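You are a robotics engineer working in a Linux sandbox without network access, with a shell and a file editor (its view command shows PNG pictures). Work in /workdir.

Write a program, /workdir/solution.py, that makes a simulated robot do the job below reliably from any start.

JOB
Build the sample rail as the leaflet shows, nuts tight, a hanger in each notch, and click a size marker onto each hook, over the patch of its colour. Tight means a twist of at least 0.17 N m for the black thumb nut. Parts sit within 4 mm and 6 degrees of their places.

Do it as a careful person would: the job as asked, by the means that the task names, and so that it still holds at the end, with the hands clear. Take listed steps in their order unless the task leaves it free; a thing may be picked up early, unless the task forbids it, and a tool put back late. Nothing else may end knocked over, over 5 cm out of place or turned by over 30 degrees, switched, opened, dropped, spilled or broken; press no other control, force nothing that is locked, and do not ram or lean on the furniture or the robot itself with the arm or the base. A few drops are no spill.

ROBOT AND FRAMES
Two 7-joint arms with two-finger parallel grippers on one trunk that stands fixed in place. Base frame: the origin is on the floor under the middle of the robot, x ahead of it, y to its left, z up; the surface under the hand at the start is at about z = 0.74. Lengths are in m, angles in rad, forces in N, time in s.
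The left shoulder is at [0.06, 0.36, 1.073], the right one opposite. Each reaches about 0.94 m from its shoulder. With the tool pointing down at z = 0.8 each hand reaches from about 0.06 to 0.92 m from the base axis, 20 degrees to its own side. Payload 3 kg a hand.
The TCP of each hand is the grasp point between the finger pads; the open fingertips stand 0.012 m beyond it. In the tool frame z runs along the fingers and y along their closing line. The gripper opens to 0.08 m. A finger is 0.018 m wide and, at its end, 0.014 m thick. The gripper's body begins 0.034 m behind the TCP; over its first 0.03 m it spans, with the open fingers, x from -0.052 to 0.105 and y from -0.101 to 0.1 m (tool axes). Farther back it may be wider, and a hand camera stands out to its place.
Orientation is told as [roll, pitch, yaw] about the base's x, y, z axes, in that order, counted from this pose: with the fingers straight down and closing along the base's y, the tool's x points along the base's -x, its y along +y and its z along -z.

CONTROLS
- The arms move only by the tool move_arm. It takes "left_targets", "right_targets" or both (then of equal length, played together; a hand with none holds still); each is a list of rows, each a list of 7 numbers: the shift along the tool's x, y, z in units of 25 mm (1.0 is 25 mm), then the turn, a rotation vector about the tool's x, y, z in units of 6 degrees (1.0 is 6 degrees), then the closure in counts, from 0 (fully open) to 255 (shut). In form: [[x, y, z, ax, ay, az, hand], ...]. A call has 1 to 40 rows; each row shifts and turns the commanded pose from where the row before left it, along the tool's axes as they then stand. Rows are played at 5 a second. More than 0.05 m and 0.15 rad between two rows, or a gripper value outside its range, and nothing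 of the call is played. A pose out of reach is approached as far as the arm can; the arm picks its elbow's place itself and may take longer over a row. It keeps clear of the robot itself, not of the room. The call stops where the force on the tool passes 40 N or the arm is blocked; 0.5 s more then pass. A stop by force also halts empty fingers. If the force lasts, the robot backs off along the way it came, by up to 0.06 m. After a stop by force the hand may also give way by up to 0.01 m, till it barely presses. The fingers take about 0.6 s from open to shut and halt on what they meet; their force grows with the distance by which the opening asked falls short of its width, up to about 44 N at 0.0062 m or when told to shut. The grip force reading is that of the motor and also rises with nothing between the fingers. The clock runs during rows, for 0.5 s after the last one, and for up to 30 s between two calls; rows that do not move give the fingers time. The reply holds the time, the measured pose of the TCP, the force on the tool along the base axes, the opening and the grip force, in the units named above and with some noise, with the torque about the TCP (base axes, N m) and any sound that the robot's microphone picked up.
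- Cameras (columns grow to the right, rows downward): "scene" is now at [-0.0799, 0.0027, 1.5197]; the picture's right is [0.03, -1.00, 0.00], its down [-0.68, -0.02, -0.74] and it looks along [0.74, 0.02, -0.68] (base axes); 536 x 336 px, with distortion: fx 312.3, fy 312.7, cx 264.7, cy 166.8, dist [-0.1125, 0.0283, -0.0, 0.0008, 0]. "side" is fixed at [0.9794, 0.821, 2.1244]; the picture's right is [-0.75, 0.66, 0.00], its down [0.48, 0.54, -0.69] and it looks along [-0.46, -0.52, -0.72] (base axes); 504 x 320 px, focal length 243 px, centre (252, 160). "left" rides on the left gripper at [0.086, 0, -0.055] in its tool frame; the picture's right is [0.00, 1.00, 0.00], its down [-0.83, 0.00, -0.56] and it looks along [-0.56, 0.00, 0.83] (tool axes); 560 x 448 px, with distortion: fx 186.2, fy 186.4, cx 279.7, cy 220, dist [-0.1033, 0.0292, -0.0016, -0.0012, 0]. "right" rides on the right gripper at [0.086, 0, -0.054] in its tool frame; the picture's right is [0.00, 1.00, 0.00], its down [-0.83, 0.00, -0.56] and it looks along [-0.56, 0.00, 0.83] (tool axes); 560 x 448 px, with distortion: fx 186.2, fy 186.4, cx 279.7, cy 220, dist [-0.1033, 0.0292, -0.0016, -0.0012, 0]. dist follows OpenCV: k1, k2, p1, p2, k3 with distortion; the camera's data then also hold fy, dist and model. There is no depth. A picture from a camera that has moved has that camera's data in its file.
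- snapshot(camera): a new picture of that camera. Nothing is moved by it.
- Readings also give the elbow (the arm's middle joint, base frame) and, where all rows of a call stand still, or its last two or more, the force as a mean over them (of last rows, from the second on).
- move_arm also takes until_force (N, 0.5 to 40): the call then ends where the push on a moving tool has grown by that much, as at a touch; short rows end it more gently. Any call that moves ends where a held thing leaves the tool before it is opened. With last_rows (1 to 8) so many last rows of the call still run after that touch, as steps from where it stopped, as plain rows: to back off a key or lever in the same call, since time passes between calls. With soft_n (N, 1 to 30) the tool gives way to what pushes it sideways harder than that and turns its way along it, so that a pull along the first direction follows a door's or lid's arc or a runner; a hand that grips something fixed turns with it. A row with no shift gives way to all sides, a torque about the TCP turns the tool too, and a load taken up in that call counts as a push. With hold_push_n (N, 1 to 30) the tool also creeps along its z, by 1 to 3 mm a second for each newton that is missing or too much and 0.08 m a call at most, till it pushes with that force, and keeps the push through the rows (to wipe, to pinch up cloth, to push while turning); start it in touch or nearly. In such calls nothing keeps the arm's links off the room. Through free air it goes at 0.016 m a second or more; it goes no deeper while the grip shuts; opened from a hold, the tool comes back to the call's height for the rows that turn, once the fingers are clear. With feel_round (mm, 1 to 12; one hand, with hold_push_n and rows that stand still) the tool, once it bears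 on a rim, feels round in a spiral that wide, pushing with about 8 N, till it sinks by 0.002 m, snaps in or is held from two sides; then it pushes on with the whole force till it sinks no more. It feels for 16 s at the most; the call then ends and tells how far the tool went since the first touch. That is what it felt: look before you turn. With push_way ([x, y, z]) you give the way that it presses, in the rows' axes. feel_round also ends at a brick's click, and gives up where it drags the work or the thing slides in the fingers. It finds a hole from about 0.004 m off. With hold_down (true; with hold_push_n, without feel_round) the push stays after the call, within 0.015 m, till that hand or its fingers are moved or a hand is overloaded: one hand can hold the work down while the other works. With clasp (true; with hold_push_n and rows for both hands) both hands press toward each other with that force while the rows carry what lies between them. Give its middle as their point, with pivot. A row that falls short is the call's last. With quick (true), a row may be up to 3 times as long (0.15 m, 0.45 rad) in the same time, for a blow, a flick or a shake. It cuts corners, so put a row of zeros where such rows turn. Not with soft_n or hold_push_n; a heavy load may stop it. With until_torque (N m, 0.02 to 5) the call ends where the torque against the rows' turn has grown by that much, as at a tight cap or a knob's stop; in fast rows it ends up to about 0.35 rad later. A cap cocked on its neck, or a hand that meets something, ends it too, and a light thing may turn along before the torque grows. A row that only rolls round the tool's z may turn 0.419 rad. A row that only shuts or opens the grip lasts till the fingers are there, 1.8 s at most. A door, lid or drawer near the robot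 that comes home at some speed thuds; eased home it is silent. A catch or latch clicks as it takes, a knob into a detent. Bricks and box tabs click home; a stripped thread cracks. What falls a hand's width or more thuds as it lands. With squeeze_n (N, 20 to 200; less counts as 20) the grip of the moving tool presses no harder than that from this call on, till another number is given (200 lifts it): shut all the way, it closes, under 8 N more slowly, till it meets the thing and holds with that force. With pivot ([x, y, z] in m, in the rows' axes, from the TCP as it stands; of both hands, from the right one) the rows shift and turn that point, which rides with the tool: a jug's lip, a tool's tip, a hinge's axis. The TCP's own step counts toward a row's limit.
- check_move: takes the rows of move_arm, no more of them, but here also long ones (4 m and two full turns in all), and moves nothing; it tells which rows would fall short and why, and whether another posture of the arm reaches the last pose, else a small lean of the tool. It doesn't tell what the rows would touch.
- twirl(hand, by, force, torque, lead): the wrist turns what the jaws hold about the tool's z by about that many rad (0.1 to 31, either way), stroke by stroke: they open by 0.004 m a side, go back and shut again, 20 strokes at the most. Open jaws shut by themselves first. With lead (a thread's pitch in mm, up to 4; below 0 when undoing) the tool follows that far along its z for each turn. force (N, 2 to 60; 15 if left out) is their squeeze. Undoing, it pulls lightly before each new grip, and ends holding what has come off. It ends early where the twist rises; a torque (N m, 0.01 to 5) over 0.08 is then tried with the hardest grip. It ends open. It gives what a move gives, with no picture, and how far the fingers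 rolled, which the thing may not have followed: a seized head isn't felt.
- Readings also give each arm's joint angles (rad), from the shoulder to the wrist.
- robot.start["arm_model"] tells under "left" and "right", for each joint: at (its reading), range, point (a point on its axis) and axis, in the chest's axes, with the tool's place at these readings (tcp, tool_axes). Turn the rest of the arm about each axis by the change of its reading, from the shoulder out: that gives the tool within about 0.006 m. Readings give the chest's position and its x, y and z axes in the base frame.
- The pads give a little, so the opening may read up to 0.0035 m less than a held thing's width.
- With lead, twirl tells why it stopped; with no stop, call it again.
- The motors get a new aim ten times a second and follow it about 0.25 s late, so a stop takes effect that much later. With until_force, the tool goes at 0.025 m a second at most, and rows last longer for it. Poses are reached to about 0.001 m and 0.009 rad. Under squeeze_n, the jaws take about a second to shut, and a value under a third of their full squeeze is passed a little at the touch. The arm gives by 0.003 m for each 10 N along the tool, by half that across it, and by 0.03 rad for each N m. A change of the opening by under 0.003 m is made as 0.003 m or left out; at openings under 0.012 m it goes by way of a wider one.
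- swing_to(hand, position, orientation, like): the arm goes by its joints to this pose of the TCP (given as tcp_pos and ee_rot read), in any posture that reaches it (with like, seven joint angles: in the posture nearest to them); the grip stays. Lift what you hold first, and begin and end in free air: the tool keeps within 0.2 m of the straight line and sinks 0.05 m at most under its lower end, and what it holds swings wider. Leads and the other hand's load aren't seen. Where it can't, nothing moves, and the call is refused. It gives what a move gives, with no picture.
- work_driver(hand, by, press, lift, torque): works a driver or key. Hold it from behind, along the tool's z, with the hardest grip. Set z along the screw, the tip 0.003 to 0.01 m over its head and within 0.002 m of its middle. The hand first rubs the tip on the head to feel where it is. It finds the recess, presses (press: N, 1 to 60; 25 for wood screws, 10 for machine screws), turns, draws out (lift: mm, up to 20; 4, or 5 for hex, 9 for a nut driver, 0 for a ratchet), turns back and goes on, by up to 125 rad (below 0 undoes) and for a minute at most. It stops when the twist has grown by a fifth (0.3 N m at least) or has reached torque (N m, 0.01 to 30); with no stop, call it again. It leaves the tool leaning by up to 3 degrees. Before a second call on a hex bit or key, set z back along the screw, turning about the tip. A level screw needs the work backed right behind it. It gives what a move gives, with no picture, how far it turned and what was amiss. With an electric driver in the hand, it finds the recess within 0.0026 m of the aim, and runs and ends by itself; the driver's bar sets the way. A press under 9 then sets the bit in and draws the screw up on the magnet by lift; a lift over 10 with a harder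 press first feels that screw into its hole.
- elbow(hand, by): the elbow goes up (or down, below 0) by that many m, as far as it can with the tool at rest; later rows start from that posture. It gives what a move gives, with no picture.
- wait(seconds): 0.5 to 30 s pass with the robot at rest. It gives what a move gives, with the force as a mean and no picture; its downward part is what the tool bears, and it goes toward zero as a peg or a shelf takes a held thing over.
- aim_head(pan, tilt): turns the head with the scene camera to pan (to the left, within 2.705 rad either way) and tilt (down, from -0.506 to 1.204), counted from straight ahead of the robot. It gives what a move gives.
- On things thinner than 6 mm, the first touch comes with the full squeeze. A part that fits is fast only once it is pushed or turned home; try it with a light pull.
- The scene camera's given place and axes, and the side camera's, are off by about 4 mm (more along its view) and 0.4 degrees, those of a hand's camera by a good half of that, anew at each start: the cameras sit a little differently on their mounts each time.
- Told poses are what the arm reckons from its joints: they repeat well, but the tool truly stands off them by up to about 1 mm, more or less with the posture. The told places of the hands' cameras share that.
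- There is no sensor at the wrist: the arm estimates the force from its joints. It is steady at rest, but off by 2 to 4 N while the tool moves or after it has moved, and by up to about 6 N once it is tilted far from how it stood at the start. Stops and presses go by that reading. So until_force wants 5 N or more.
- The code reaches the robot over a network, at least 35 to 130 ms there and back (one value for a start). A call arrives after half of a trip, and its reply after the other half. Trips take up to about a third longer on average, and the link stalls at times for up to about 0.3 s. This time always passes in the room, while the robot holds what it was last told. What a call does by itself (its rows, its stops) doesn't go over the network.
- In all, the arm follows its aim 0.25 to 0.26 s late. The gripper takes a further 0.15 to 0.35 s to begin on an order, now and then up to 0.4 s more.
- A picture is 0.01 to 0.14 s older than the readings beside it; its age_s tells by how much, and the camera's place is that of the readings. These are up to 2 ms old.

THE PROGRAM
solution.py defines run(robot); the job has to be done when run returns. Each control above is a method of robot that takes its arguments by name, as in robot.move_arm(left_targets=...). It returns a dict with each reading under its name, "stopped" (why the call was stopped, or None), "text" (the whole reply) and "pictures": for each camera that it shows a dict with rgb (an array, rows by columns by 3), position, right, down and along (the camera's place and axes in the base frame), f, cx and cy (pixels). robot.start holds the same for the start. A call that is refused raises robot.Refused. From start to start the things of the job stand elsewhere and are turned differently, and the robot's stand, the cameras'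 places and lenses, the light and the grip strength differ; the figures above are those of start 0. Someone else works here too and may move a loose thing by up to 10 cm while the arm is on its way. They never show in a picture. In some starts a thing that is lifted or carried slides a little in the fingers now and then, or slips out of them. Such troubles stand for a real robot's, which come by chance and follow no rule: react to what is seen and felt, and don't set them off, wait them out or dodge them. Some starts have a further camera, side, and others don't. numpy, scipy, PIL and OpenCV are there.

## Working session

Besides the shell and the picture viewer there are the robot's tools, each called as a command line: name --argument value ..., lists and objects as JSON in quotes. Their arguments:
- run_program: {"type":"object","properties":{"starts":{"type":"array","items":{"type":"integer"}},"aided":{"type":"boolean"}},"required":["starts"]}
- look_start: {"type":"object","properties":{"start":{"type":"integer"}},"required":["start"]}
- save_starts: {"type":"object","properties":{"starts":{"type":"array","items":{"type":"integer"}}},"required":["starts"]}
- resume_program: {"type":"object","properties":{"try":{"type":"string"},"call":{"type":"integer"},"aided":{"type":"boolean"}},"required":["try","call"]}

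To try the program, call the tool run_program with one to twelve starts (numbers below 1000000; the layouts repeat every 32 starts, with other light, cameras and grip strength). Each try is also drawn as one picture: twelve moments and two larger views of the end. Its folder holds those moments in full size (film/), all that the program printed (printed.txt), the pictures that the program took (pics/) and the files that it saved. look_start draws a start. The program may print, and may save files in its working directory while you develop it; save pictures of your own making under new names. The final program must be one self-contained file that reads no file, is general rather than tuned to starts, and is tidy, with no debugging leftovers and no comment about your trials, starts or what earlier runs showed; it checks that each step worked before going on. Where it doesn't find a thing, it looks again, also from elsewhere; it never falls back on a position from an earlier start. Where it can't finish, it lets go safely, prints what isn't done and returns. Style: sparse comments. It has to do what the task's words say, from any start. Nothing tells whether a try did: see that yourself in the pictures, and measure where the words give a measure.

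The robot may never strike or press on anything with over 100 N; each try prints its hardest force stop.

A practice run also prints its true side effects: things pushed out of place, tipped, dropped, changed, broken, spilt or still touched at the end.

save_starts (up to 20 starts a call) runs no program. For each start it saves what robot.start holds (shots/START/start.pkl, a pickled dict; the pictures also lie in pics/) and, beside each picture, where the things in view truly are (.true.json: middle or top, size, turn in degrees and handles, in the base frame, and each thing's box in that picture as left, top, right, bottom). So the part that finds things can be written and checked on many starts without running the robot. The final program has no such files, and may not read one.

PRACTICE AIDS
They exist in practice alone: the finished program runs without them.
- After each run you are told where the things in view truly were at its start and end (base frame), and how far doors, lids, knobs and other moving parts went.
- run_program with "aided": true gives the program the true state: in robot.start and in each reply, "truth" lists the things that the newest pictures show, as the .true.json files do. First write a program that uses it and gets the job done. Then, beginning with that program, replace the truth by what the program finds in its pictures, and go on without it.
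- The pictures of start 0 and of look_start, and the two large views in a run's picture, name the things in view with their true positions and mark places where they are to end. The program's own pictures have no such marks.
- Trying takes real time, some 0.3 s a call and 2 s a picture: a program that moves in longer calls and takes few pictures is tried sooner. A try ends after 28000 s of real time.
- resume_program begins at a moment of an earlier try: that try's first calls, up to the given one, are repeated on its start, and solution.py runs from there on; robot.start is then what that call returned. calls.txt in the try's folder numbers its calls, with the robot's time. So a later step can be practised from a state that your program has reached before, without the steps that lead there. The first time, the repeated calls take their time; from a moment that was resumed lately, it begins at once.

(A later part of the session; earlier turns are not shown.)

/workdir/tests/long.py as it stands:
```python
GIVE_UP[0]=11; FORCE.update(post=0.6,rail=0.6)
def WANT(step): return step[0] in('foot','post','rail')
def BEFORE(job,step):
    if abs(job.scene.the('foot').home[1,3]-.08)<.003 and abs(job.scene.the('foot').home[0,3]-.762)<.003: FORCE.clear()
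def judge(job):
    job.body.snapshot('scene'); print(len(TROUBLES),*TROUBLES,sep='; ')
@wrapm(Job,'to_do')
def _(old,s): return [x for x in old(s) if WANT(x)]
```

run_program --starts '[608,416,418,419,421,422,423,425,428,429,430,432]' --aided true

```text
start 608: the program ran to its end; ended at 1185 s after 522 calls; force stops 0; side effects: rail bar on the floor; picture: runs/051_start608/film.png
truly, at the start (base frame, m): rail foot middle [0.762, 0.08, 0.759], turned 147.0 degrees; rail post middle [0.713, -0.25, 0.765], turned -90.0 degrees; rail post middle [0.713, -0.298, 0.765], turned -90.0 degrees; notched rail middle [0.731, -0.137, 0.749], turned -1.0 degrees; small hanger middle [0.734, 0.453, 0.812], turned 1.0 degrees; small hanger middle [0.734, 0.417, 0.812], turned 1.0 degrees; small hanger middle [0.735, 0.381, 0.812], turned 1.0 degrees; small hanger middle [0.736, 0.345, 0.812], turned 1.0 degrees; small hanger middle [0.737, 0.309, 0.812], turned 1.0 degrees; small hanger middle [0.738, 0.273, 0.812], turned 1.0 degrees; black thumb nut middle [0.832, -0.273, 0.754], turned -174.0 degrees; black thumb nut middle [0.85, -0.321, 0.754], turned -88.0 degrees; yellow size marker middle [0.897, -0.314, 0.756], turned 62.0 degrees; orange size marker middle [0.62, -0.355, 0.758], turned 0.0 degrees; red size marker middle [0.808, -0.382, 0.756], turned -32.0 degrees; purple size marker middle [0.68, -0.369, 0.756], turned -45.0 degrees
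truly, at the end (base frame, m): rail foot middle [0.7, 0.061, 0.759], turned 121.0 degrees; rail post middle [0.777, -0.066, 0.842], turned -149.0 degrees; rail post middle [0.623, 0.187, 0.842], turned 31.0 degrees; notched rail middle [0.562, -0.02, 0.009], turned 143.0 degrees; small hanger middle [0.734, 0.453, 0.812], turned 1.0 degrees; small hanger middle [0.734, 0.417, 0.812], turned 1.0 degrees; small hanger middle [0.735, 0.381, 0.812], turned 1.0 degrees; small hanger middle [0.736, 0.345, 0.812], turned 1.0 degrees; small hanger middle [0.737, 0.309, 0.812], turned 1.0 degrees; small hanger middle [0.738, 0.273, 0.812], turned 1.0 degrees; black thumb nut middle [0.832, -0.273, 0.754], turned -174.0 degrees; black thumb nut middle [0.85, -0.321, 0.754], turned -88.0 degrees; yellow size marker middle [0.897, -0.314, 0.756], turned 62.0 degrees; orange size marker middle [0.62, -0.355, 0.758], turned 0.0 degrees; red size marker middle [0.808, -0.382, 0.756], turned -32.0 degrees; purple size marker middle [0.68, -0.369, 0.756], turned -45.0 degrees
Not done: [('rail',)]
8; rail - rail does not go into its seat; rail - right row 21 (right hand): held thing left tool; comm; rail - no rail is to be seen; rail - no rail is to be seen; rail - no rail is to be seen; rail - no rail is to be seen; rail - no rail is to be seen; SKIP ('rail',)

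start 416: the program ran to its end; ended at 1134 s after 545 calls; force stops 2, the hardest at 50 N; side effects: none; picture: runs/051_start416/film.png
truly, at the start (base frame, m): rail foot middle [0.762, 0.08, 0.759], turned 147.0 degrees; rail post middle [0.713, -0.25, 0.765], turned -90.0 degrees; rail post middle [0.713, -0.298, 0.765], turned -90.0 degrees; notched rail middle [0.731, -0.137, 0.749], turned -1.0 degrees; small hanger middle [0.734, 0.453, 0.812], turned 1.0 degrees; small hanger middle [0.734, 0.417, 0.812], turned 1.0 degrees; small hanger middle [0.735, 0.381, 0.812], turned 1.0 degrees; small hanger middle [0.736, 0.345, 0.812], turned 1.0 degrees; small hanger middle [0.737, 0.309, 0.812], turned 1.0 degrees; small hanger middle [0.738, 0.273, 0.812], turned 1.0 degrees; black thumb nut middle [0.832, -0.273, 0.754], turned -174.0 degrees; black thumb nut middle [0.85, -0.321, 0.754], turned -88.0 degrees; yellow size marker middle [0.897, -0.314, 0.756], turned 62.0 degrees; orange size marker middle [0.62, -0.355, 0.758], turned 0.0 degrees; red size marker middle [0.808, -0.382, 0.756], turned -32.0 degrees; purple size marker middle [0.68, -0.369, 0.756], turned -45.0 degrees
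truly, at the end (base frame, m): rail foot middle [0.7, 0.061, 0.759], turned 121.0 degrees; rail post middle [0.776, -0.066, 0.842], turned -149.0 degrees; rail post middle [0.623, 0.188, 0.842], turned 31.0 degrees; notched rail middle [0.699, 0.062, 0.918], turned 121.0 degrees; small hanger middle [0.734, 0.453, 0.812], turned 1.0 degrees; small hanger middle [0.734, 0.417, 0.812], turned 1.0 degrees; small hanger middle [0.735, 0.381, 0.812], turned 1.0 degrees; small hanger middle [0.736, 0.345, 0.812], turned 1.0 degrees; small hanger middle [0.737, 0.309, 0.812], turned 1.0 degrees; small hanger middle [0.738, 0.273, 0.812], turned 1.0 degrees; black thumb nut middle [0.832, -0.273, 0.754], turned -174.0 degrees; black thumb nut middle [0.85, -0.321, 0.754], turned -88.0 degrees; yellow size marker middle [0.897, -0.314, 0.756], turned 62.0 degrees; orange size marker middle [0.62, -0.355, 0.758], turned 0.0 degrees; red size marker middle [0.808, -0.382, 0.756], turned -32.0 degrees; purple size marker middle [0.68, -0.369, 0.756], turned -45.0 degrees
4; foot - foot did not follow; foot - foot did not follow; post 1 - right row 3 (right hand): held thing left tool; com; rail - rail does not go into its seat

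start 418: the program ran to its end; ended at 562 s after 248 calls; force stops 0; side effects: none; picture: runs/051_start418/film.png
truly, at the start (base frame, m): rail foot middle [0.72, 0.043, 0.759], turned -88.0 degrees; rail post middle [0.752, -0.25, 0.765], turned -92.0 degrees; rail post middle [0.75, -0.298, 0.765], turned -92.0 degrees; notched rail middle [0.795, -0.203, 0.765], turned -2.0 degrees; small hanger middle [0.829, 0.453, 0.812], turned -10.0 degrees; small hanger middle [0.822, 0.418, 0.812], turned -10.0 degrees; small hanger middle [0.816, 0.382, 0.812], turned -10.0 degrees; small hanger middle [0.809, 0.347, 0.812], turned -10.0 degrees; small hanger middle [0.803, 0.311, 0.812], turned -10.0 degrees; small hanger middle [0.797, 0.276, 0.812], turned -10.0 degrees; black thumb nut middle [0.904, -0.253, 0.754], turned 178.0 degrees; black thumb nut middle [0.807, -0.385, 0.754], turned -18.0 degrees; yellow size marker middle [0.8, -0.339, 0.756], turned -90.0 degrees; orange size marker middle [0.631, -0.303, 0.756], turned 37.0 degrees; red size marker middle [0.872, -0.359, 0.758], turned -2.0 degrees; purple size marker middle [0.768, -0.41, 0.75], turned -162.0 degrees
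truly, at the end (base frame, m): rail foot middle [0.713, 0.015, 0.759], turned -84.0 degrees; rail post middle [0.697, 0.163, 0.842], turned -174.0 degrees; rail post middle [0.728, -0.132, 0.842], turned 4.0 degrees; notched rail middle [0.712, 0.016, 0.918], turned 96.0 degrees; small hanger middle [0.829, 0.453, 0.812], turned -10.0 degrees; small hanger middle [0.822, 0.418, 0.812], turned -10.0 degrees; small hanger middle [0.816, 0.382, 0.812], turned -10.0 degrees; small hanger middle [0.809, 0.347, 0.812], turned -10.0 degrees; small hanger middle [0.803, 0.311, 0.812], turned -10.0 degrees; small hanger middle [0.797, 0.276, 0.812], turned -10.0 degrees; black thumb nut middle [0.904, -0.253, 0.754], turned 178.0 degrees; black thumb nut middle [0.807, -0.385, 0.754], turned -18.0 degrees; yellow size marker middle [0.8, -0.339, 0.756], turned -90.0 degrees; orange size marker middle [0.631, -0.303, 0.756], turned 37.0 degrees; red size marker middle [0.872, -0.359, 0.758], turned -2.0 degrees; purple size marker middle [0.768, -0.41, 0.75], turned -162.0 degrees
3; post 1 - right arm was stopped: forced: left tool; post 2 - right arm was stopped: forced: left tool; rail - right arm was stopped: forced: left tool

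start 419: the program ran to its end; ended at 535 s after 259 calls; force stops 0; side effects: none; picture: runs/051_start419/film.png
truly, at the start (base frame, m): rail foot middle [0.78, 0.029, 0.759], turned 147.0 degrees; rail post middle [0.763, -0.25, 0.765], turned -90.0 degrees; rail post middle [0.763, -0.298, 0.765], turned -90.0 degrees; notched rail middle [0.836, -0.199, 0.765], turned 0.0 degrees; small hanger middle [0.745, 0.435, 0.812], turned -1.0 degrees; small hanger middle [0.745, 0.399, 0.812], turned -1.0 degrees; small hanger middle [0.744, 0.363, 0.812], turned -1.0 degrees; small hanger middle [0.744, 0.327, 0.812], turned -1.0 degrees; small hanger middle [0.743, 0.291, 0.812], turned -1.0 degrees; small hanger middle [0.743, 0.255, 0.812], turned -1.0 degrees; black thumb nut middle [0.933, -0.383, 0.754], turned -8.0 degrees; black thumb nut middle [0.777, -0.335, 0.754], turned 94.0 degrees; yellow size marker middle [0.797, -0.38, 0.756], turned -110.0 degrees; orange size marker middle [0.616, -0.375, 0.75], turned -64.0 degrees; red size marker middle [0.886, -0.355, 0.758], turned 0.0 degrees; purple size marker middle [0.724, -0.355, 0.758], turned 0.0 degrees
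truly, at the end (base frame, m): rail foot middle [0.674, 0.022, 0.759], turned 88.0 degrees; rail post middle [0.67, -0.127, 0.842], turned -2.0 degrees; rail post middle [0.678, 0.169, 0.842], turned -92.0 degrees; notched rail middle [0.675, 0.021, 0.918], turned 88.0 degrees; small hanger middle [0.745, 0.435, 0.812], turned -1.0 degrees; small hanger middle [0.745, 0.399, 0.812], turned -1.0 degrees; small hanger middle [0.744, 0.363, 0.812], turned -1.0 degrees; small hanger middle [0.744, 0.327, 0.812], turned -1.0 degrees; small hanger middle [0.743, 0.291, 0.812], turned -1.0 degrees; small hanger middle [0.743, 0.255, 0.812], turned -1.0 degrees; black thumb nut middle [0.933, -0.383, 0.754], turned -8.0 degrees; black thumb nut middle [0.777, -0.335, 0.754], turned 94.0 degrees; yellow size marker middle [0.797, -0.38, 0.756], turned -110.0 degrees; orange size marker middle [0.616, -0.375, 0.75], turned -64.0 degrees; red size marker middle [0.886, -0.355, 0.758], turned 0.0 degrees; purple size marker middle [0.724, -0.355, 0.758], turned 0.0 degrees
1; post 1 - right arm was stopped: forced: left tool

start 421: the program ran to its end; ended at 1003 s after 478 calls; force stops 0; side effects: none; picture: runs/051_start421/film.png
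truly, at the start (base frame, m): rail foot middle [0.796, 0.074, 0.759], turned -167.0 degrees; rail post middle [0.766, -0.179, 0.765], turned -99.0 degrees; rail post middle [0.759, -0.226, 0.765], turned -99.0 degrees; notched rail middle [0.816, -0.138, 0.765], turned -9.0 degrees; small hanger middle [0.82, 0.512, 0.812], turned -14.0 degrees; small hanger middle [0.811, 0.477, 0.812], turned -14.0 degrees; small hanger middle [0.802, 0.442, 0.812], turned -14.0 degrees; small hanger middle [0.794, 0.407, 0.812], turned -14.0 degrees; small hanger middle [0.785, 0.372, 0.812], turned -14.0 degrees; small hanger middle [0.776, 0.337, 0.812], turned -14.0 degrees; black thumb nut middle [0.894, -0.194, 0.754], turned -148.0 degrees; black thumb nut middle [0.882, -0.256, 0.754], turned 15.0 degrees; yellow size marker middle [0.827, -0.308, 0.756], turned 79.0 degrees; orange size marker middle [0.635, -0.239, 0.756], turned 57.0 degrees; red size marker middle [0.861, -0.324, 0.756], turned -92.0 degrees; purple size marker middle [0.712, -0.291, 0.756], turned 76.0 degrees
truly, at the end (base frame, m): rail foot middle [0.677, 0.1, 0.759], turned 98.0 degrees; rail post middle [0.698, -0.046, 0.842], turned 8.0 degrees; rail post middle [0.656, 0.247, 0.842], turned -172.0 degrees; notched rail middle [0.678, 0.1, 0.918], turned 98.0 degrees; small hanger middle [0.82, 0.512, 0.812], turned -14.0 degrees; small hanger middle [0.811, 0.477, 0.812], turned -14.0 degrees; small hanger middle [0.802, 0.442, 0.812], turned -14.0 degrees; small hanger middle [0.794, 0.407, 0.812], turned -14.0 degrees; small hanger middle [0.785, 0.372, 0.812], turned -14.0 degrees; small hanger middle [0.776, 0.337, 0.812], turned -14.0 degrees; black thumb nut middle [0.894, -0.194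, 0.754], turned -148.0 degrees; black thumb nut middle [0.882, -0.256, 0.754], turned 15.0 degrees; yellow size marker middle [0.827, -0.308, 0.756], turned 79.0 degrees; orange size marker middle [0.635, -0.239, 0.756], turned 57.0 degrees; red size marker middle [0.861, -0.324, 0.756], turned -92.0 degrees; purple size marker middle [0.712, -0.291, 0.756], turned 76.0 degrees
3; post 1 - right arm was stopped: forced: left tool; post 2 - right arm was stopped: forced: left tool; rail - right arm was stopped: forced: left tool

start 422: the program ran to its end; ended at 933 s after 332 calls; force stops 0; side effects: none; picture: runs/051_start422/film.png
truly, at the start (base frame, m): rail foot middle [0.731, 0.046, 0.759], turned 52.0 degrees; rail post middle [0.713, -0.25, 0.765], turned -90.0 degrees; rail post middle [0.713, -0.298, 0.765], turned -90.0 degrees; notched rail middle [0.755, -0.202, 0.765], turned 0.0 degrees; small hanger middle [0.71, 0.469, 0.812], turned 3.0 degrees; small hanger middle [0.712, 0.433, 0.812], turned 3.0 degrees; small hanger middle [0.714, 0.397, 0.812], turned 3.0 degrees; small hanger middle [0.716, 0.361, 0.812], turned 3.0 degrees; small hanger middle [0.718, 0.325, 0.812], turned 3.0 degrees; small hanger middle [0.72, 0.289, 0.812], turned 3.0 degrees; black thumb nut middle [0.886, -0.255, 0.754], turned -75.0 degrees; black thumb nut middle [0.891, -0.362, 0.754], turned 30.0 degrees; yellow size marker middle [0.857, -0.313, 0.756], turned -111.0 degrees; orange size marker middle [0.607, -0.354, 0.756], turned -40.0 degrees; red size marker middle [0.836, -0.355, 0.758], turned 0.0 degrees; purple size marker middle [0.674, -0.355, 0.758], turned 0.0 degrees
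truly, at the end (base frame, m): rail foot middle [0.669, 0.047, 0.759], turned 95.0 degrees; rail post middle [0.688, -0.168, 0.775], turned 153.0 degrees; rail post middle [0.682, -0.101, 0.842], turned 5.0 degrees; notched rail middle [0.755, -0.202, 0.765], turned 0.0 degrees; small hanger middle [0.71, 0.469, 0.812], turned 3.0 degrees; small hanger middle [0.712, 0.433, 0.812], turned 3.0 degrees; small hanger middle [0.714, 0.397, 0.812], turned 3.0 degrees; small hanger middle [0.716, 0.361, 0.812], turned 3.0 degrees; small hanger middle [0.718, 0.325, 0.812], turned 3.0 degrees; small hanger middle [0.72, 0.289, 0.812], turned 3.0 degrees; black thumb nut middle [0.886, -0.255, 0.754], turned -75.0 degrees; black thumb nut middle [0.891, -0.362, 0.754], turned 30.0 degrees; yellow size marker middle [0.857, -0.313, 0.756], turned -110.0 degrees; orange size marker middle [0.607, -0.354, 0.756], turned -40.0 degrees; red size marker middle [0.836, -0.355, 0.758], turned 0.0 degrees; purple size marker middle [0.674, -0.355, 0.758], turned 0.0 degrees
Not done: [('post', 2)]
8; post 1 - right arm was stopped: forced: left tool; post 2 - no post is to be seen; post 2 - no post is to be seen; post 2 - no post is to be seen; post 2 - no post is to be seen; post 2 - no post is to be seen; post 2 - no post is to be seen; SKIP ('post', 2)

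start 423: the program ran to its end; ended at 928 s after 336 calls; force stops 0; side effects: none; picture: runs/051_start423/film.png
truly, at the start (base frame, m): rail foot middle [0.751, 0.028, 0.759], turned 103.0 degrees; rail post middle [0.713, -0.25, 0.765], turned -90.0 degrees; rail post middle [0.713, -0.298, 0.765], turned -90.0 degrees; notched rail middle [0.755, -0.202, 0.765], turned 0.0 degrees; small hanger middle [0.766, 0.456, 0.812], turned -11.0 degrees; small hanger middle [0.759, 0.421, 0.812], turned -11.0 degrees; small hanger middle [0.752, 0.386, 0.812], turned -11.0 degrees; small hanger middle [0.745, 0.35, 0.812], turned -11.0 degrees; small hanger middle [0.738, 0.315, 0.812], turned -11.0 degrees; small hanger middle [0.731, 0.28, 0.812], turned -11.0 degrees; black thumb nut middle [0.861, -0.263, 0.754], turned 57.0 degrees; black thumb nut middle [0.668, -0.394, 0.748], turned -84.0 degrees; yellow size marker middle [0.782, -0.355, 0.758], turned 0.0 degrees; orange size marker middle [0.578, -0.376, 0.753], turned 47.0 degrees; red size marker middle [0.836, -0.355, 0.758], turned 0.0 degrees; purple size marker middle [0.832, -0.408, 0.75], turned -10.0 degrees
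truly, at the end (base frame, m): rail foot middle [0.66, 0.029, 0.759], turned 92.0 degrees; rail post middle [0.714, -0.157, 0.768], turned -33.0 degrees; rail post middle [0.664, -0.119, 0.842], turned 1.0 degrees; notched rail middle [0.755, -0.202, 0.765], turned 0.0 degrees; small hanger middle [0.766, 0.456, 0.812], turned -11.0 degrees; small hanger middle [0.759, 0.421, 0.812], turned -11.0 degrees; small hanger middle [0.752, 0.386, 0.812], turned -11.0 degrees; small hanger middle [0.745, 0.35, 0.812], turned -11.0 degrees; small hanger middle [0.738, 0.315, 0.812], turned -11.0 degrees; small hanger middle [0.731, 0.28, 0.812], turned -11.0 degrees; black thumb nut middle [0.861, -0.263, 0.754], turned 57.0 degrees; black thumb nut middle [0.668, -0.394, 0.748], turned -84.0 degrees; yellow size marker middle [0.782, -0.355, 0.758], turned 0.0 degrees; orange size marker middle [0.578, -0.376, 0.753], turned 47.0 degrees; red size marker middle [0.836, -0.355, 0.758], turned 0.0 degrees; purple size marker middle [0.832, -0.408, 0.75], turned -10.0 degrees
Not done: [('post', 2)]
8; post 1 - right arm was stopped: forced: left tool; post 2 - no post is to be seen; post 2 - no post is to be seen; post 2 - no post is to be seen; post 2 - no post is to be seen; post 2 - no post is to be seen; post 2 - no post is to be seen; SKIP ('post', 2)

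start 425: the program ran to its end; ended at 577 s after 259 calls; force stops 0; side effects: none; picture: runs/051_start425/film.png
truly, at the start (base frame, m): rail foot middle [0.748, -0.033, 0.759], turned -177.0 degrees; rail post middle [0.728, -0.243, 0.765], turned -96.0 degrees; rail post middle [0.723, -0.291, 0.765], turned -96.0 degrees; notched rail middle [0.775, -0.2, 0.765], turned -6.0 degrees; small hanger middle [0.702, 0.469, 0.812], turned 12.0 degrees; small hanger middle [0.709, 0.434, 0.812], turned 12.0 degrees; small hanger middle [0.717, 0.398, 0.812], turned 12.0 degrees; small hanger middle [0.725, 0.363, 0.812], turned 12.0 degrees; small hanger middle [0.733, 0.328, 0.812], turned 12.0 degrees; small hanger middle [0.74, 0.293, 0.812], turned 12.0 degrees; black thumb nut middle [0.879, -0.257, 0.754], turned 174.0 degrees; black thumb nut middle [0.874, -0.311, 0.754], turned 174.0 degrees; yellow size marker middle [0.664, -0.325, 0.756], turned 29.0 degrees; orange size marker middle [0.587, -0.323, 0.753], turned 153.0 degrees; red size marker middle [0.839, -0.361, 0.758], turned -6.0 degrees; purple size marker middle [0.857, -0.391, 0.756], turned 169.0 degrees
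truly, at the end (base frame, m): rail foot middle [0.666, 0.048, 0.759], turned 94.0 degrees; rail post middle [0.677, -0.099, 0.842], turned 4.0 degrees; rail post middle [0.656, 0.196, 0.842], turned -86.0 degrees; notched rail middle [0.668, 0.049, 0.918], turned -86.0 degrees; small hanger middle [0.702, 0.469, 0.812], turned 12.0 degrees; small hanger middle [0.709, 0.434, 0.812], turned 12.0 degrees; small hanger middle [0.717, 0.398, 0.812], turned 12.0 degrees; small hanger middle [0.725, 0.363, 0.812], turned 12.0 degrees; small hanger middle [0.733, 0.328, 0.812], turned 12.0 degrees; small hanger middle [0.74, 0.293, 0.812], turned 12.0 degrees; black thumb nut middle [0.874, -0.311, 0.754], turned 174.0 degrees; yellow size marker middle [0.664, -0.325, 0.756], turned 29.0 degrees; orange size marker middle [0.587, -0.323, 0.753], turned 154.0 degrees; red size marker middle [0.839, -0.361, 0.758], turned -6.0 degrees; purple size marker middle [0.857, -0.391, 0.756], turned 169.0 degrees; blue size marker middle [0.776, -0.398, 0.752], turned 77.0 degrees
2; rail - right arm was stopped: forced: left tool; rail - right row 9 (right hand): held thing left tool; comma

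start 428: the program ran to its end; ended at 1114 s after 553 calls; force stops 0; side effects: none; picture: runs/051_start428/film.png
truly, at the start (base frame, m): rail foot middle [0.727, 0.081, 0.759], turned -106.0 degrees; rail post middle [0.713, -0.2, 0.765], turned -90.0 degrees; rail post middle [0.713, -0.248, 0.765], turned -90.0 degrees; notched rail middle [0.755, -0.152, 0.765], turned 0.0 degrees; small hanger middle [0.744, 0.512, 0.812], turned -12.0 degrees; small hanger middle [0.737, 0.477, 0.812], turned -12.0 degrees; small hanger middle [0.729, 0.442, 0.812], turned -12.0 degrees; small hanger middle [0.722, 0.406, 0.812], turned -12.0 degrees; small hanger middle [0.715, 0.371, 0.812], turned -12.0 degrees; small hanger middle [0.707, 0.336, 0.812], turned -12.0 degrees; black thumb nut middle [0.865, -0.198, 0.754], turned 180.0 degrees; black thumb nut middle [0.882, -0.267, 0.754], turned -98.0 degrees; yellow size marker middle [0.756, -0.347, 0.753], turned 115.0 degrees; orange size marker middle [0.601, -0.334, 0.756], turned -28.0 degrees; red size marker middle [0.816, -0.32, 0.756], turned 159.0 degrees; purple size marker middle [0.888, -0.32, 0.756], turned -85.0 degrees
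truly, at the end (base frame, m): rail foot middle [0.661, 0.071, 0.759], turned 100.0 degrees; rail post middle [0.687, -0.074, 0.842], turned -170.0 degrees; rail post middle [0.634, 0.217, 0.842], turned 100.0 degrees; notched rail middle [0.662, 0.071, 0.918], turned -80.0 degrees; small hanger middle [0.744, 0.512, 0.812], turned -12.0 degrees; small hanger middle [0.737, 0.477, 0.812], turned -12.0 degrees; small hanger middle [0.729, 0.442, 0.812], turned -12.0 degrees; small hanger middle [0.722, 0.406, 0.812], turned -12.0 degrees; small hanger middle [0.715, 0.371, 0.812], turned -12.0 degrees; small hanger middle [0.707, 0.336, 0.812], turned -12.0 degrees; black thumb nut middle [0.882, -0.267, 0.754], turned -98.0 degrees; yellow size marker middle [0.756, -0.347, 0.753], turned 115.0 degrees; orange size marker middle [0.601, -0.334, 0.756], turned -28.0 degrees; red size marker middle [0.816, -0.32, 0.756], turned 159.0 degrees; purple size marker middle [0.888, -0.32, 0.756], turned -85.0 degrees; blue size marker middle [0.773, -0.297, 0.756], turned -136.0 degrees
4; post 1 - right arm was stopped: forced: left tool; post 2 - right arm was stopped: forced: left tool; post 2 - no grip on post will do; rail - right arm was stopped: forced: left tool

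start 429: the program ran to its end; ended at 847 s after 375 calls; force stops 0; side effects: none; picture: runs/051_start429/film.png
truly, at the start (base frame, m): rail foot middle [0.758, 0.043, 0.759], turned 125.0 degrees; rail post middle [0.718, -0.252, 0.765], turned -87.0 degrees; rail post middle [0.72, -0.3, 0.765], turned -87.0 degrees; notched rail middle [0.757, -0.202, 0.765], turned 3.0 degrees; small hanger middle [0.743, 0.462, 0.812], turned 17.0 degrees; small hanger middle [0.753, 0.427, 0.812], turned 17.0 degrees; small hanger middle [0.764, 0.393, 0.812], turned 17.0 degrees; small hanger middle [0.774, 0.358, 0.812], turned 17.0 degrees; small hanger middle [0.785, 0.324, 0.812], turned 17.0 degrees; small hanger middle [0.796, 0.289, 0.812], turned 17.0 degrees; black thumb nut middle [0.869, -0.243, 0.754], turned -177.0 degrees; black thumb nut middle [0.851, -0.301, 0.754], turned -35.0 degrees; yellow size marker middle [0.791, -0.353, 0.758], turned 3.0 degrees; orange size marker middle [0.582, -0.261, 0.753], turned 55.0 degrees; red size marker middle [0.845, -0.351, 0.758], turned 3.0 degrees; purple size marker middle [0.732, -0.353, 0.756], turned -128.0 degrees
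truly, at the end (base frame, m): rail foot middle [0.662, 0.023, 0.759], turned 90.0 degrees; rail post middle [0.663, -0.125, 0.842], turned 0.0 degrees; rail post middle [0.662, 0.171, 0.842], turned 180.0 degrees; notched rail middle [0.662, 0.023, 0.918], turned 90.0 degrees; small hanger middle [0.743, 0.462, 0.812], turned 17.0 degrees; small hanger middle [0.753, 0.427, 0.812], turned 17.0 degrees; small hanger middle [0.764, 0.393, 0.812], turned 17.0 degrees; small hanger middle [0.774, 0.358, 0.812], turned 17.0 degrees; small hanger middle [0.785, 0.324, 0.812], turned 17.0 degrees; small hanger middle [0.796, 0.289, 0.812], turned 17.0 degrees; black thumb nut middle [0.869, -0.243, 0.754], turned -177.0 degrees; black thumb nut middle [0.851, -0.301, 0.754], turned -35.0 degrees; yellow size marker middle [0.791, -0.353, 0.758], turned 3.0 degrees; orange size marker middle [0.582, -0.261, 0.753], turned 55.0 degrees; red size marker middle [0.845, -0.351, 0.758], turned 3.0 degrees; purple size marker middle [0.732, -0.353, 0.756], turned -128.0 degrees
5; post 1 - right arm was stopped: forced: left tool; post 2 - right row 20 (right hand): held thing left tool; co; post 2 - left row 3 (left hand): held thing left tool; comma; post 2 - left row 5 (left hand): held thing left tool; comma; rail - right arm was stopped: forced: left tool

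start 430: the program ran to its end; ended at 734 s after 356 calls; force stops 0; side effects: none; picture: runs/051_start430/film.png
truly, at the start (base frame, m): rail foot middle [0.74, -0.055, 0.759], turned 136.0 degrees; rail post middle [0.713, -0.35, 0.765], turned -90.0 degrees; rail post middle [0.713, -0.398, 0.765], turned -90.0 degrees; notched rail middle [0.755, -0.302, 0.765], turned 0.0 degrees; small hanger middle [0.756, 0.369, 0.812], turned -11.0 degrees; small hanger middle [0.749, 0.333, 0.812], turned -11.0 degrees; small hanger middle [0.742, 0.298, 0.812], turned -11.0 degrees; small hanger middle [0.735, 0.263, 0.812], turned -11.0 degrees; small hanger middle [0.728, 0.227, 0.812], turned -11.0 degrees; small hanger middle [0.721, 0.192, 0.812], turned -11.0 degrees; black thumb nut middle [0.865, -0.348, 0.754], turned 180.0 degrees; black thumb nut middle [0.877, -0.439, 0.754], turned -22.0 degrees; yellow size marker middle [0.644, -0.457, 0.756], turned -173.0 degrees; orange size marker middle [0.599, -0.475, 0.756], turned -18.0 degrees; red size marker middle [0.77, -0.445, 0.756], turned 39.0 degrees; purple size marker middle [0.702, -0.497, 0.753], turned -141.0 degrees
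truly, at the end (base frame, m): rail foot middle [0.644, -0.018, 0.759], turned 92.0 degrees; rail post middle [0.648, -0.166, 0.842], turned 1.0 degrees; rail post middle [0.64, 0.13, 0.842], turned 2.0 degrees; notched rail middle [0.644, -0.019, 0.918], turned 92.0 degrees; small hanger middle [0.756, 0.369, 0.812], turned -11.0 degrees; small hanger middle [0.749, 0.333, 0.812], turned -11.0 degrees; small hanger middle [0.742, 0.298, 0.812], turned -11.0 degrees; small hanger middle [0.735, 0.263, 0.812], turned -11.0 degrees; small hanger middle [0.728, 0.227, 0.812], turned -11.0 degrees; small hanger middle [0.721, 0.192, 0.812], turned -11.0 degrees; black thumb nut middle [0.865, -0.348, 0.754], turned 180.0 degrees; black thumb nut middle [0.877, -0.439, 0.754], turned -22.0 degrees; yellow size marker middle [0.644, -0.457, 0.756], turned -173.0 degrees; orange size marker middle [0.599, -0.475, 0.756], turned -18.0 degrees; red size marker middle [0.77, -0.445, 0.756], turned 39.0 degrees; purple size marker middle [0.702, -0.497, 0.753], turned -141.0 degrees
4; post 1 - right arm was stopped: forced: left tool; post 1 - right row 7 (right hand): held thing left tool; com; post 2 - right arm was stopped: forced: left tool; rail - right row 3 (right hand): held thing left tool; comma

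start 432: the program ran to its end; ended at 296 s after 150 calls; force stops 0; side effects: none; picture: runs/051_start432/film.png
truly, at the start (base frame, m): rail foot middle [0.734, -0.058, 0.759], turned 134.0 degrees; rail post middle [0.733, -0.326, 0.765], turned -91.0 degrees; rail post middle [0.731, -0.374, 0.765], turned -91.0 degrees; notched rail middle [0.776, -0.279, 0.765], turned -1.0 degrees; small hanger middle [0.703, 0.366, 0.812], turned 18.0 degrees; small hanger middle [0.714, 0.332, 0.812], turned 18.0 degrees; small hanger middle [0.725, 0.297, 0.812], turned 18.0 degrees; small hanger middle [0.737, 0.263, 0.812], turned 18.0 degrees; small hanger middle [0.748, 0.229, 0.812], turned 18.0 degrees; small hanger middle [0.759, 0.195, 0.812], turned 18.0 degrees; black thumb nut middle [0.885, -0.328, 0.754], turned 179.0 degrees; black thumb nut middle [0.883, -0.382, 0.754], turned 179.0 degrees; yellow size marker middle [0.753, -0.414, 0.756], turned 93.0 degrees; orange size marker middle [0.604, -0.327, 0.754], turned 125.0 degrees; red size marker middle [0.84, -0.492, 0.748], turned 179.0 degrees; purple size marker middle [0.841, -0.422, 0.756], turned 113.0 degrees
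truly, at the end (base frame, m): rail foot middle [0.646, -0.052, 0.759], turned 76.0 degrees; rail post middle [0.611, -0.195, 0.842], turned -14.0 degrees; rail post middle [0.682, 0.092, 0.842], turned -104.0 degrees; notched rail middle [0.646, -0.051, 0.918], turned 76.0 degrees; small hanger middle [0.703, 0.366, 0.812], turned 18.0 degrees; small hanger middle [0.714, 0.332, 0.812], turned 18.0 degrees; small hanger middle [0.725, 0.297, 0.812], turned 18.0 degrees; small hanger middle [0.737, 0.263, 0.812], turned 18.0 degrees; small hanger middle [0.748, 0.229, 0.812], turned 18.0 degrees; small hanger middle [0.759, 0.195, 0.812], turned 18.0 degrees; black thumb nut middle [0.885, -0.328, 0.754], turned 179.0 degrees; black thumb nut middle [0.883, -0.382, 0.754], turned 179.0 degrees; yellow size marker middle [0.753, -0.414, 0.756], turned 93.0 degrees; orange size marker middle [0.604, -0.327, 0.754], turned 125.0 degrees; red size marker middle [0.84, -0.492, 0.748], turned 179.0 degrees; purple size marker middle [0.841, -0.422, 0.756], turned 113.0 degrees
0
```

```bash
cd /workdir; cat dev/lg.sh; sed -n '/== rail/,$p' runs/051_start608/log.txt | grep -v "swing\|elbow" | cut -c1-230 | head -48
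```

```text
#!/bin/bash
# lg.sh RUN [from] [to] [width]
awk -F'#' -v a=${2:-0} -v b=${3:-99999} '$1+0>=a && $1+0<=b' /workdir/runs/$1/log.txt | grep -v "judge\|swing \|elbow\|as much as was asked" | sed 's/\.0\b//g; s/, /,/g; s/; the commanded pose[^]]*//; s/  */ /g; s/foot\[.*pegs\[[^]]*\]//' | cut -c1-${4:-170}
403#201p39 == rail cpu84 [0.1, 0.7]
413#206p41   refit 2 s0.67  post [777, -66, 842] err[-0.0, -0.1, -0.2] y120.9 t0.4 /y-149 t0
425#212p43   refit 2 s0.71  post [623, 188, 842] err[-0.2, 0.5, 0.2] y122.0 t0.1 /y31 t0
438#217p45   refit 2 s0.73  rail [731, -137, 749] err[0.4, -0.0, 0.0] y-0.3 t90.0 /y-1 t90
449#220p46   refine 3 s0.75  rail [731, -137, 749] err[0.5, 0.1, 0.0] y-0.3 t90.0 /y-1 t90
453#223p46   grasp gap17.6 28.9 r[651, -136, 760] lean[0, -30] spin180
454#224p46   picked [0. 0. 1.] [-80.   0.   9.] tilt30 -> r[731, -13, 918] lean[79, -44] spin-29 cpu1.8
466#227p47   hold [0.86 0.84] gap17.6 d[0.0, 0.0, 0.0][0.0, 0.0, 0.0] rail [700, 61, 964] err[-1.4, -0.6, -0.0] y121.5 t0.3 /y120 t1 | before [-1.4, -0.6, -0.0]
470#229p47    ["stopped in row 9 (right hand): the force on the tool changed by as much as was asked; the commanded pose now lies on the row's line, as far along as the tool got"] [[-2.3, -2.0, 2.4]]
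471#231p48   hold [0.84 0.82] gap17.6 d[0.0, 0.0, 0.0][0.0, 0.0, 0.0] rail [699, 61, 948] err[-1.0, -0.6, -0.7] y121.6 t0.2 /y120 t1 | before [-1.0, -0.6, -0.7]
477#236p48    ["stopped in row 9 (right hand): the force on the tool changed by as much as was asked; the commanded pose now lies on the row's line, as far along as the tool got"] [[-1.2, -1.6, 1.9]]
478#238p49   hold [0.84 0.81] gap17.6 d[0.0, 0.0, 0.0][0.0, 0.0, 0.0] rail [700, 59, 947] err[-0.7, -0.4, -0.8] y121.6 t0.3 /y120 t1 | before [-0.7, -0.4, -0.8]
482#241p49    ["stopped in row 3 (right hand): the force on the tool changed by as much as was asked; the commanded pose now lies on the row's line, as far along as the tool got"] [[-2.5, -1.5, 3.0]]
482#243p50   hold [0.84 0.82] gap17.6 d[0.0, 0.0, 0.0][0.0, 0.0, 0.0] rail [699, 63, 949] err[-1.4, -0.7, 0.5] y121.1 t0.2 /y120 t0 | before [-1.4, -0.7, 0.5]
488#248p50    ["stopped in row 9 (right hand): the force on the tool changed by as much as was asked; the commanded pose now lies on the row's line, as far along as the tool got"] [[-1.9, -1.7, 2.3]]
490#250p51   hold [0.85 0.82] gap17.6 d[0.0, 0.0, 0.0][0.0, 0.0, 0.0] rail [700, 62, 947] err[-1.5, -0.5, -0.8] y121.2 t0.5 /y120 t1 | before [-1.5, -0.5, -0.8]
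493#253p51    ["stopped in row 4 (right hand): the force on the tool changed by as much as was asked; the commanded pose now lies on the row's line, as far along as the tool got"] [[-1.4, -2.0, 1.3]]
494#255p52   hold [0.85 0.82] gap17.6 d[0.0, 0.0, 0.0][0.0, 0.0, 0.0] rail [697, 61, 949] err[-1.0, -1.3, -0.7] y121.1 t0.2 /y120 t0 | before [-1.0, -1.3, -0.7]
497#257p52    ["stopped in row 4 (right hand): the force on the tool changed by as much as was asked; the commanded pose now lies on the row's line, as far along as the tool got"] [[-2.7, -1.8, 1.6]]
498#259p53   hold [0.85 0.84] gap17.6 d[0.0, 0.0, 0.0][0.0, 0.0, 0.0] rail [699, 57, 949] err[-1.6, -1.2, 0.2] y121.7 t0.3 /y120 t1 | before [-1.6, -1.2, 0.2]
502#264p53    ["stopped in row 4 (right hand): the force on the tool changed by as much as was asked; the commanded pose now lies on the row's line, as far along as the tool got"] [[-2.5, -2.3, 1.9]]
503#266p54   hold [0.85 0.83] gap17.6 d[0.0, 0.0, 0.0][0.0, 0.0, 0.0] rail [699, 64, 950] err[-1.3, -0.9, -0.2] y121.1 t0.1 /y120 t0 | before [-1.3, -0.9, -0.2]
509#271p54    ["stopped in row 9 (right hand): the force on the tool changed by as much as was asked; the commanded pose now lies on the row's line, as far along as the tool got"] [[-0.8, -2.3, 3.3]]
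511#273p55   hold [0.84 0.83] gap17.6 d[0.0, 0.0, 0.0][0.0, 0.0, 0.0] rail [701, 60, 947] err[-0.8, -0.7, -0.1] y121.7 t0.3 /y120 t0 | before [-0.8, -0.7, -0.1]
516#278p55    ["stopped in row 4 (right hand): the force on the tool changed by as much as was asked; the commanded pose now lies on the row's line, as far along as the tool got"] [[-2.3, -3.4, 1.7]]
516#280p56   hold [0.86 0.84] gap17.6 d[0.0, 0.0, 0.0][0.0, 0.0, 0.0] rail [696, 63, 950] err[-1.8, -1.3, -0.1] y121.2 t0.2 /y120 t1 | before [-1.8, -1.3, -0.1]
521#285p56    ["stopped in row 4 (right hand): the force on the tool changed by as much as was asked; the commanded pose now lies on the row's line, as far along as the tool got"] [[-2.0, -2.4, 1.3]]
522#287p57   hold [0.85 0.81] gap17.6 d[0.0, 0.0, 0.0][0.0, 0.0, 0.0] rail [698, 58, 950] err[-1.3, -0.8, -0.1] y121.3 t0.4 /y120 t0 | before [-1.3, -0.8, -0.1]
527#292p57    ["stopped in row 4 (right hand): the force on the tool changed by as much as was asked; the commanded pose now lies on the row's line, as far along as the tool got"] [[-2.4, -0.9, 1.4]]
528#294p58   hold [0.85 0.81] gap17.6 d[0.0, 0.0, 0.0][0.0, 0.0, 0.0] rail [700, 64, 949] err[-1.5, -1.1, -0.0] y121.3 t0.4 /y120 t1 | before [-1.5, -1.1, -0.0]
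528#294p58 !! rail - the rail does not go into its seat
534#296p58    ['stopped in row 21 (right hand): the held thing left the tool; the commanded pose is now the measured one'] [[-1.3, -1.2, 1.1]]
534#296p58 !! rail - the right arm was stopped: stopped in row 21 (right hand): the held thing left the tool; the commanded pose is now the measured one
537#297p58    ['heard: thud, thud, thud'] []
537#298p59   DROP rail from [731.5, -127.9, 749.0] [90.0, 0.0, -0.3] at [723.8, -82.2, 986.9] [161.0, 72.7, -50.0] truth [([562, -20, 9], 143.0, 90)]
562#315p64 survey 0.547 foot[700, 61, 760] leaf[1036, 36, 870] boar[755, -280, 748] rack[734, 362, 744] pegs[734, 362, 757] hang[737, 273, 811] hang[736, 309, 811] hang[735, 345, 811] hang[733, 453, 812] hang[734, 417, 812] hang[7
609#328p70 survey 0.547 foot[700, 61, 760] leaf[1036, 36, 870] boar[755, -280, 748] rack[734, 362, 744] pegs[734, 362, 757] hang[737, 273, 811] hang[736, 309, 811] hang[735, 345, 811] hang[734, 381, 811] hang[733, 453, 812] hang[7
640#329p70 == rail cpu437 [0.1, 0.0]
648#333p72   refit 2 s0.69  post [777, -66, 842] err[0.1, -0.0, 0.1] y120.4 t0.4 /y-149 t0
658#338p74   refit 2 s0.73  post [623, 188, 842] err[-0.2, 0.5, -0.0] y121.7 t0.1 /y31 t0
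658#339p75   refine 1 s0.33  rail [697, 58, 918] err[134.6, 77.5, 909.4] y122.1 t0.0 /y143 t90
667#345p77   refine 2 s0.17  rail [700, 61, 918] err[137.6, 80.9, 909.0] y121.3 t0.0 /y143 t90
667#345p77 !! rail - no rail is to be seen
691#359p82 survey 0.547 foot[700, 61, 760] leaf[1036, 36, 870] boar[755, -280, 748] rack[734, 362, 744] pegs[734, 362, 757] hang[737, 273, 811] hang[736, 309, 811] hang[733, 453, 812] hang[736, 345, 811] hang[734, 417, 812] hang[7
740#372p88 survey 0.547 foot[700, 61, 760] leaf[1036, 36, 870] boar[755, -280, 748] rack[734, 362, 744] pegs[734, 362, 757] hang[737, 273, 811] hang[736, 309, 811] hang[735, 345, 811] hang[734, 381, 811] hang[733, 417, 812] hang[7
771#373p88 == rail cpu758 [-0.1, 0.1]
779#377p90   refit 2 s0.67  post [777, -66, 842] err[0.4, 0.1, -0.3] y120.5 t0.4 /y-149 t0
790#382p92   refit 2 s0.71  post [623, 187, 842] err[-0.0, 0.3, 0.2] y122.7 t0.2 /y31 t0
```

```bash
cd /workdir; sed -n '/== rail/,$p' runs/051_start416/log.txt | grep -v "swing\|elbow\|survey" | cut -c1-200 | awk 'NR<16 || NR>30' | head -40; grep -n -B6 -A1 "did not follow" runs/051_start416/log.txt | grep -v "swing\|elbow\|survey"| cut -c1-200
```

```text
857#393p80 == rail cpu236 [0.3, 0.7]
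867#398p82   refit 2 s0.57  post [777, -66, 843] err[1.0, 0.1, 0.7] y120.8 t0.4 /y-149 t0
880#404p84   refit 2 s0.73  post [623, 187, 842] err[0.4, 0.5, 0.4] y122.8 t0.0 /y31 t0
894#410p86   refit 2 s0.59  rail [732, -137, 749] err[0.7, 0.5, 0.0] y-0.5 t90.0 /y-1 t90
905#413p87   refine 3 s0.64  rail [732, -136, 749] err[0.7, 0.6, 0.0] y-0.5 t90.0 /y-1 t90
909#416p87   grasp gap17.5 38.8 r[652, -136, 761] lean[0, -30] spin179
910#417p87   picked [0. 0. 1.] [-80.   0.   9.] tilt30 -> r[731, -14, 918] lean[79, -44] spin-29 cpu1.7
922#420p88   hold [0.82 0.74] gap17.5 d[0.0, 0.0, 0.0][0.0, 0.0, 0.0] rail [700, 61, 965] err[-4.9, -2.8, 0.1] y120.9 t0.2 /y117 t0 | before [-4.9, -2.8, 0.1]
927#425p88    ["stopped in row 5 (right hand): the force on the tool changed by as much as was asked; the commanded pose now lies on the row's line, as far along as the tool got"] [[2.2, 1.2, 7.3]]
928#427p89   hold [0.74 0.46] gap17.5 d[-0.6, -0.6, -0.8][0.6, -0.8, -1.1] rail [702, 61, 948] err[-4.2, -3.3, -0.3] y120.2 t1.3 /y117 t2 | before [-5.3, -2.8, 2.1]
933#431p89    ["stopped in row 5 (right hand): the force on the tool changed by as much as was asked; the commanded pose now lies on the row's line, as far along as the tool got"] [[1.7, 1.9, 7.4]]
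934#433p90   hold [0.79 0.75] gap17.6 d[0.0, 0.0, 0.0][0.0, 0.0, 0.0] rail [701, 59, 951] err[-3.8, -3.4, -0.3] y121.2 t0.5 /y117 t1 | before [-3.8, -3.4, -0.3]
939#438p90    ["stopped in row 4 (right hand): the force on the tool changed by as much as was asked; the commanded pose now lies on the row's line, as far along as the tool got"] [[1.7, 2.1, 5.6]]
940#440p91   hold [0.78 0.73] gap17.6 d[0.0, 0.0, 0.0][0.0, 0.0, 0.0] rail [699, 63, 951] err[-5.0, -2.4, -0.4] y121.2 t0.4 /y117 t0 | before [-5.0, -2.4, -0.4]
945#445p91    ["stopped in row 4 (right hand): the force on the tool changed by as much as was asked; the commanded pose now lies on the row's line, as far along as the tool got"] [[0.4, 2.3, 6.6]]
983#488p99 !! rail - the rail does not go into its seat
997#492p100   hold [0.67 0.55] gap17.5 d[-1.8, 0.3, -1.7][-0.3, -4.6, 0.4] rail [729, -137, 773] err[0.1, 0.7, 0.8] y-0.8 t90.3 /y-1 t91 | before [2.8, 1.6, 6.7]
1058#511p105 == rail cpu284 [-0.1, 0.1]
1066#515p107   refit 2 s0.55  post [777, -66, 842] err[1.4, 0.2, -0.0] y121.1 t0.5 /y-149 t0
1076#520p109   refit 2 s0.71  post [623, 188, 843] err[0.1, 0.6, 0.9] y122.0 t0.1 /y31 t0
1090#525p111   refit 2 s0.60  rail [732, -136, 749] err[0.9, 0.7, 0.0] y-0.6 t90.0 /y-1 t90
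1100#528p112   refine 3 s0.63  rail [732, -136, 749] err[0.8, 0.6, 0.0] y-0.7 t90.0 /y-1 t90
1105#531p112   grasp gap17.5 38.8 r[652, -135, 760] lean[0, -30] spin179
1106#532p112   picked [0. 0. 1.] [-80.   0.   9.] tilt30 -> r[731, -13, 918] lean[79, -43] spin-29 cpu2.0
1118#535p113   hold [0.81 0.81] gap17.5 d[0.0, 0.0, 0.0][0.0, 0.0, 0.0] rail [699, 61, 964] err[0.9, -0.3, -0.7] y121.3 t0.1 /y122 t0 | before [0.9, -0.3, -0.7]
1122#537p113    ["stopped in row 9 (right hand): the force on the tool changed by as much as was asked; the commanded pose now lies on the row's line, as far along as the tool got"] [[-0.2, 0.1, 8.7]]
1122#537p113   insert [0. 0.] [ 0.2  0.5 -0.1] [-0.2  0.1  8.7] [-1.21  0.04  0.39]
1125#540p114   refine 1 s0.74  rail [700, 62, 917] err[0.6, -0.1, -0.6] y121.3 t0.0 /y121 t0
1134#544p114 end cpu291
2-56#16p5 == foot cpu55 [0.2, -0.1]
3-56#16p5  plan 16.5 [(1, 0, 38), (1, 138, 0), (1, 0, -52), (1, -60, 0), (1, 0, -7), (-1, 0, -4)]
4-65#19p6   refine 1 s0.75  foot [764, 79, 760] err[2.3, -1.3, 0.5] y147.6 t0.0 /y147 t0
5-70#22p6   grasp gap26.9 38.5 l[639, 158, 768] lean[0, 0] spin-33
6-73#23p6    ['stopped in row 14 (left hand): the force on the tool passed its limit at 40 N (the readings are from after the stop); the commanded pose is now the measured one'] [[-5.1, 1.7, -0.2]]
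7:80#28p7 !! foot - the foot did not follow
--
36-339#147p29   refine 1 s0.79  foot [725, -42, 760] err[-0.8, -1.1, 0.5] y178.0 t0.0 /y178 t0
37-344#150p29   grasp gap26.9 39.6 l[578, -37, 768] lean[0, 0] spin-92
38-354#156p30  plan 14.7 [(1, 0, -46), (1, -36, 0), (1, 0, -4), (1, -18, 0), (1, 0, -7), (-1, 0, -4)]
39-360#159p31   refine 1 s0.61  foot [602, -36, 760] err[0.0, 0.2, 2.5] y179.0 t0.0 /y178 t1
40-365#162p31   grasp gap26.9 38.7 l[453, -32, 768] lean[0, 0] spin-1
41-369#163p31    ['stopped in row 18 (left hand): the force on the tool passed its limit at 50 N (the readings are from after the stop); the commanded pose is now the measured one'] [[-5.9, 0.3, -0.1]
42:376#168p32 !! foot - the foot did not follow
```

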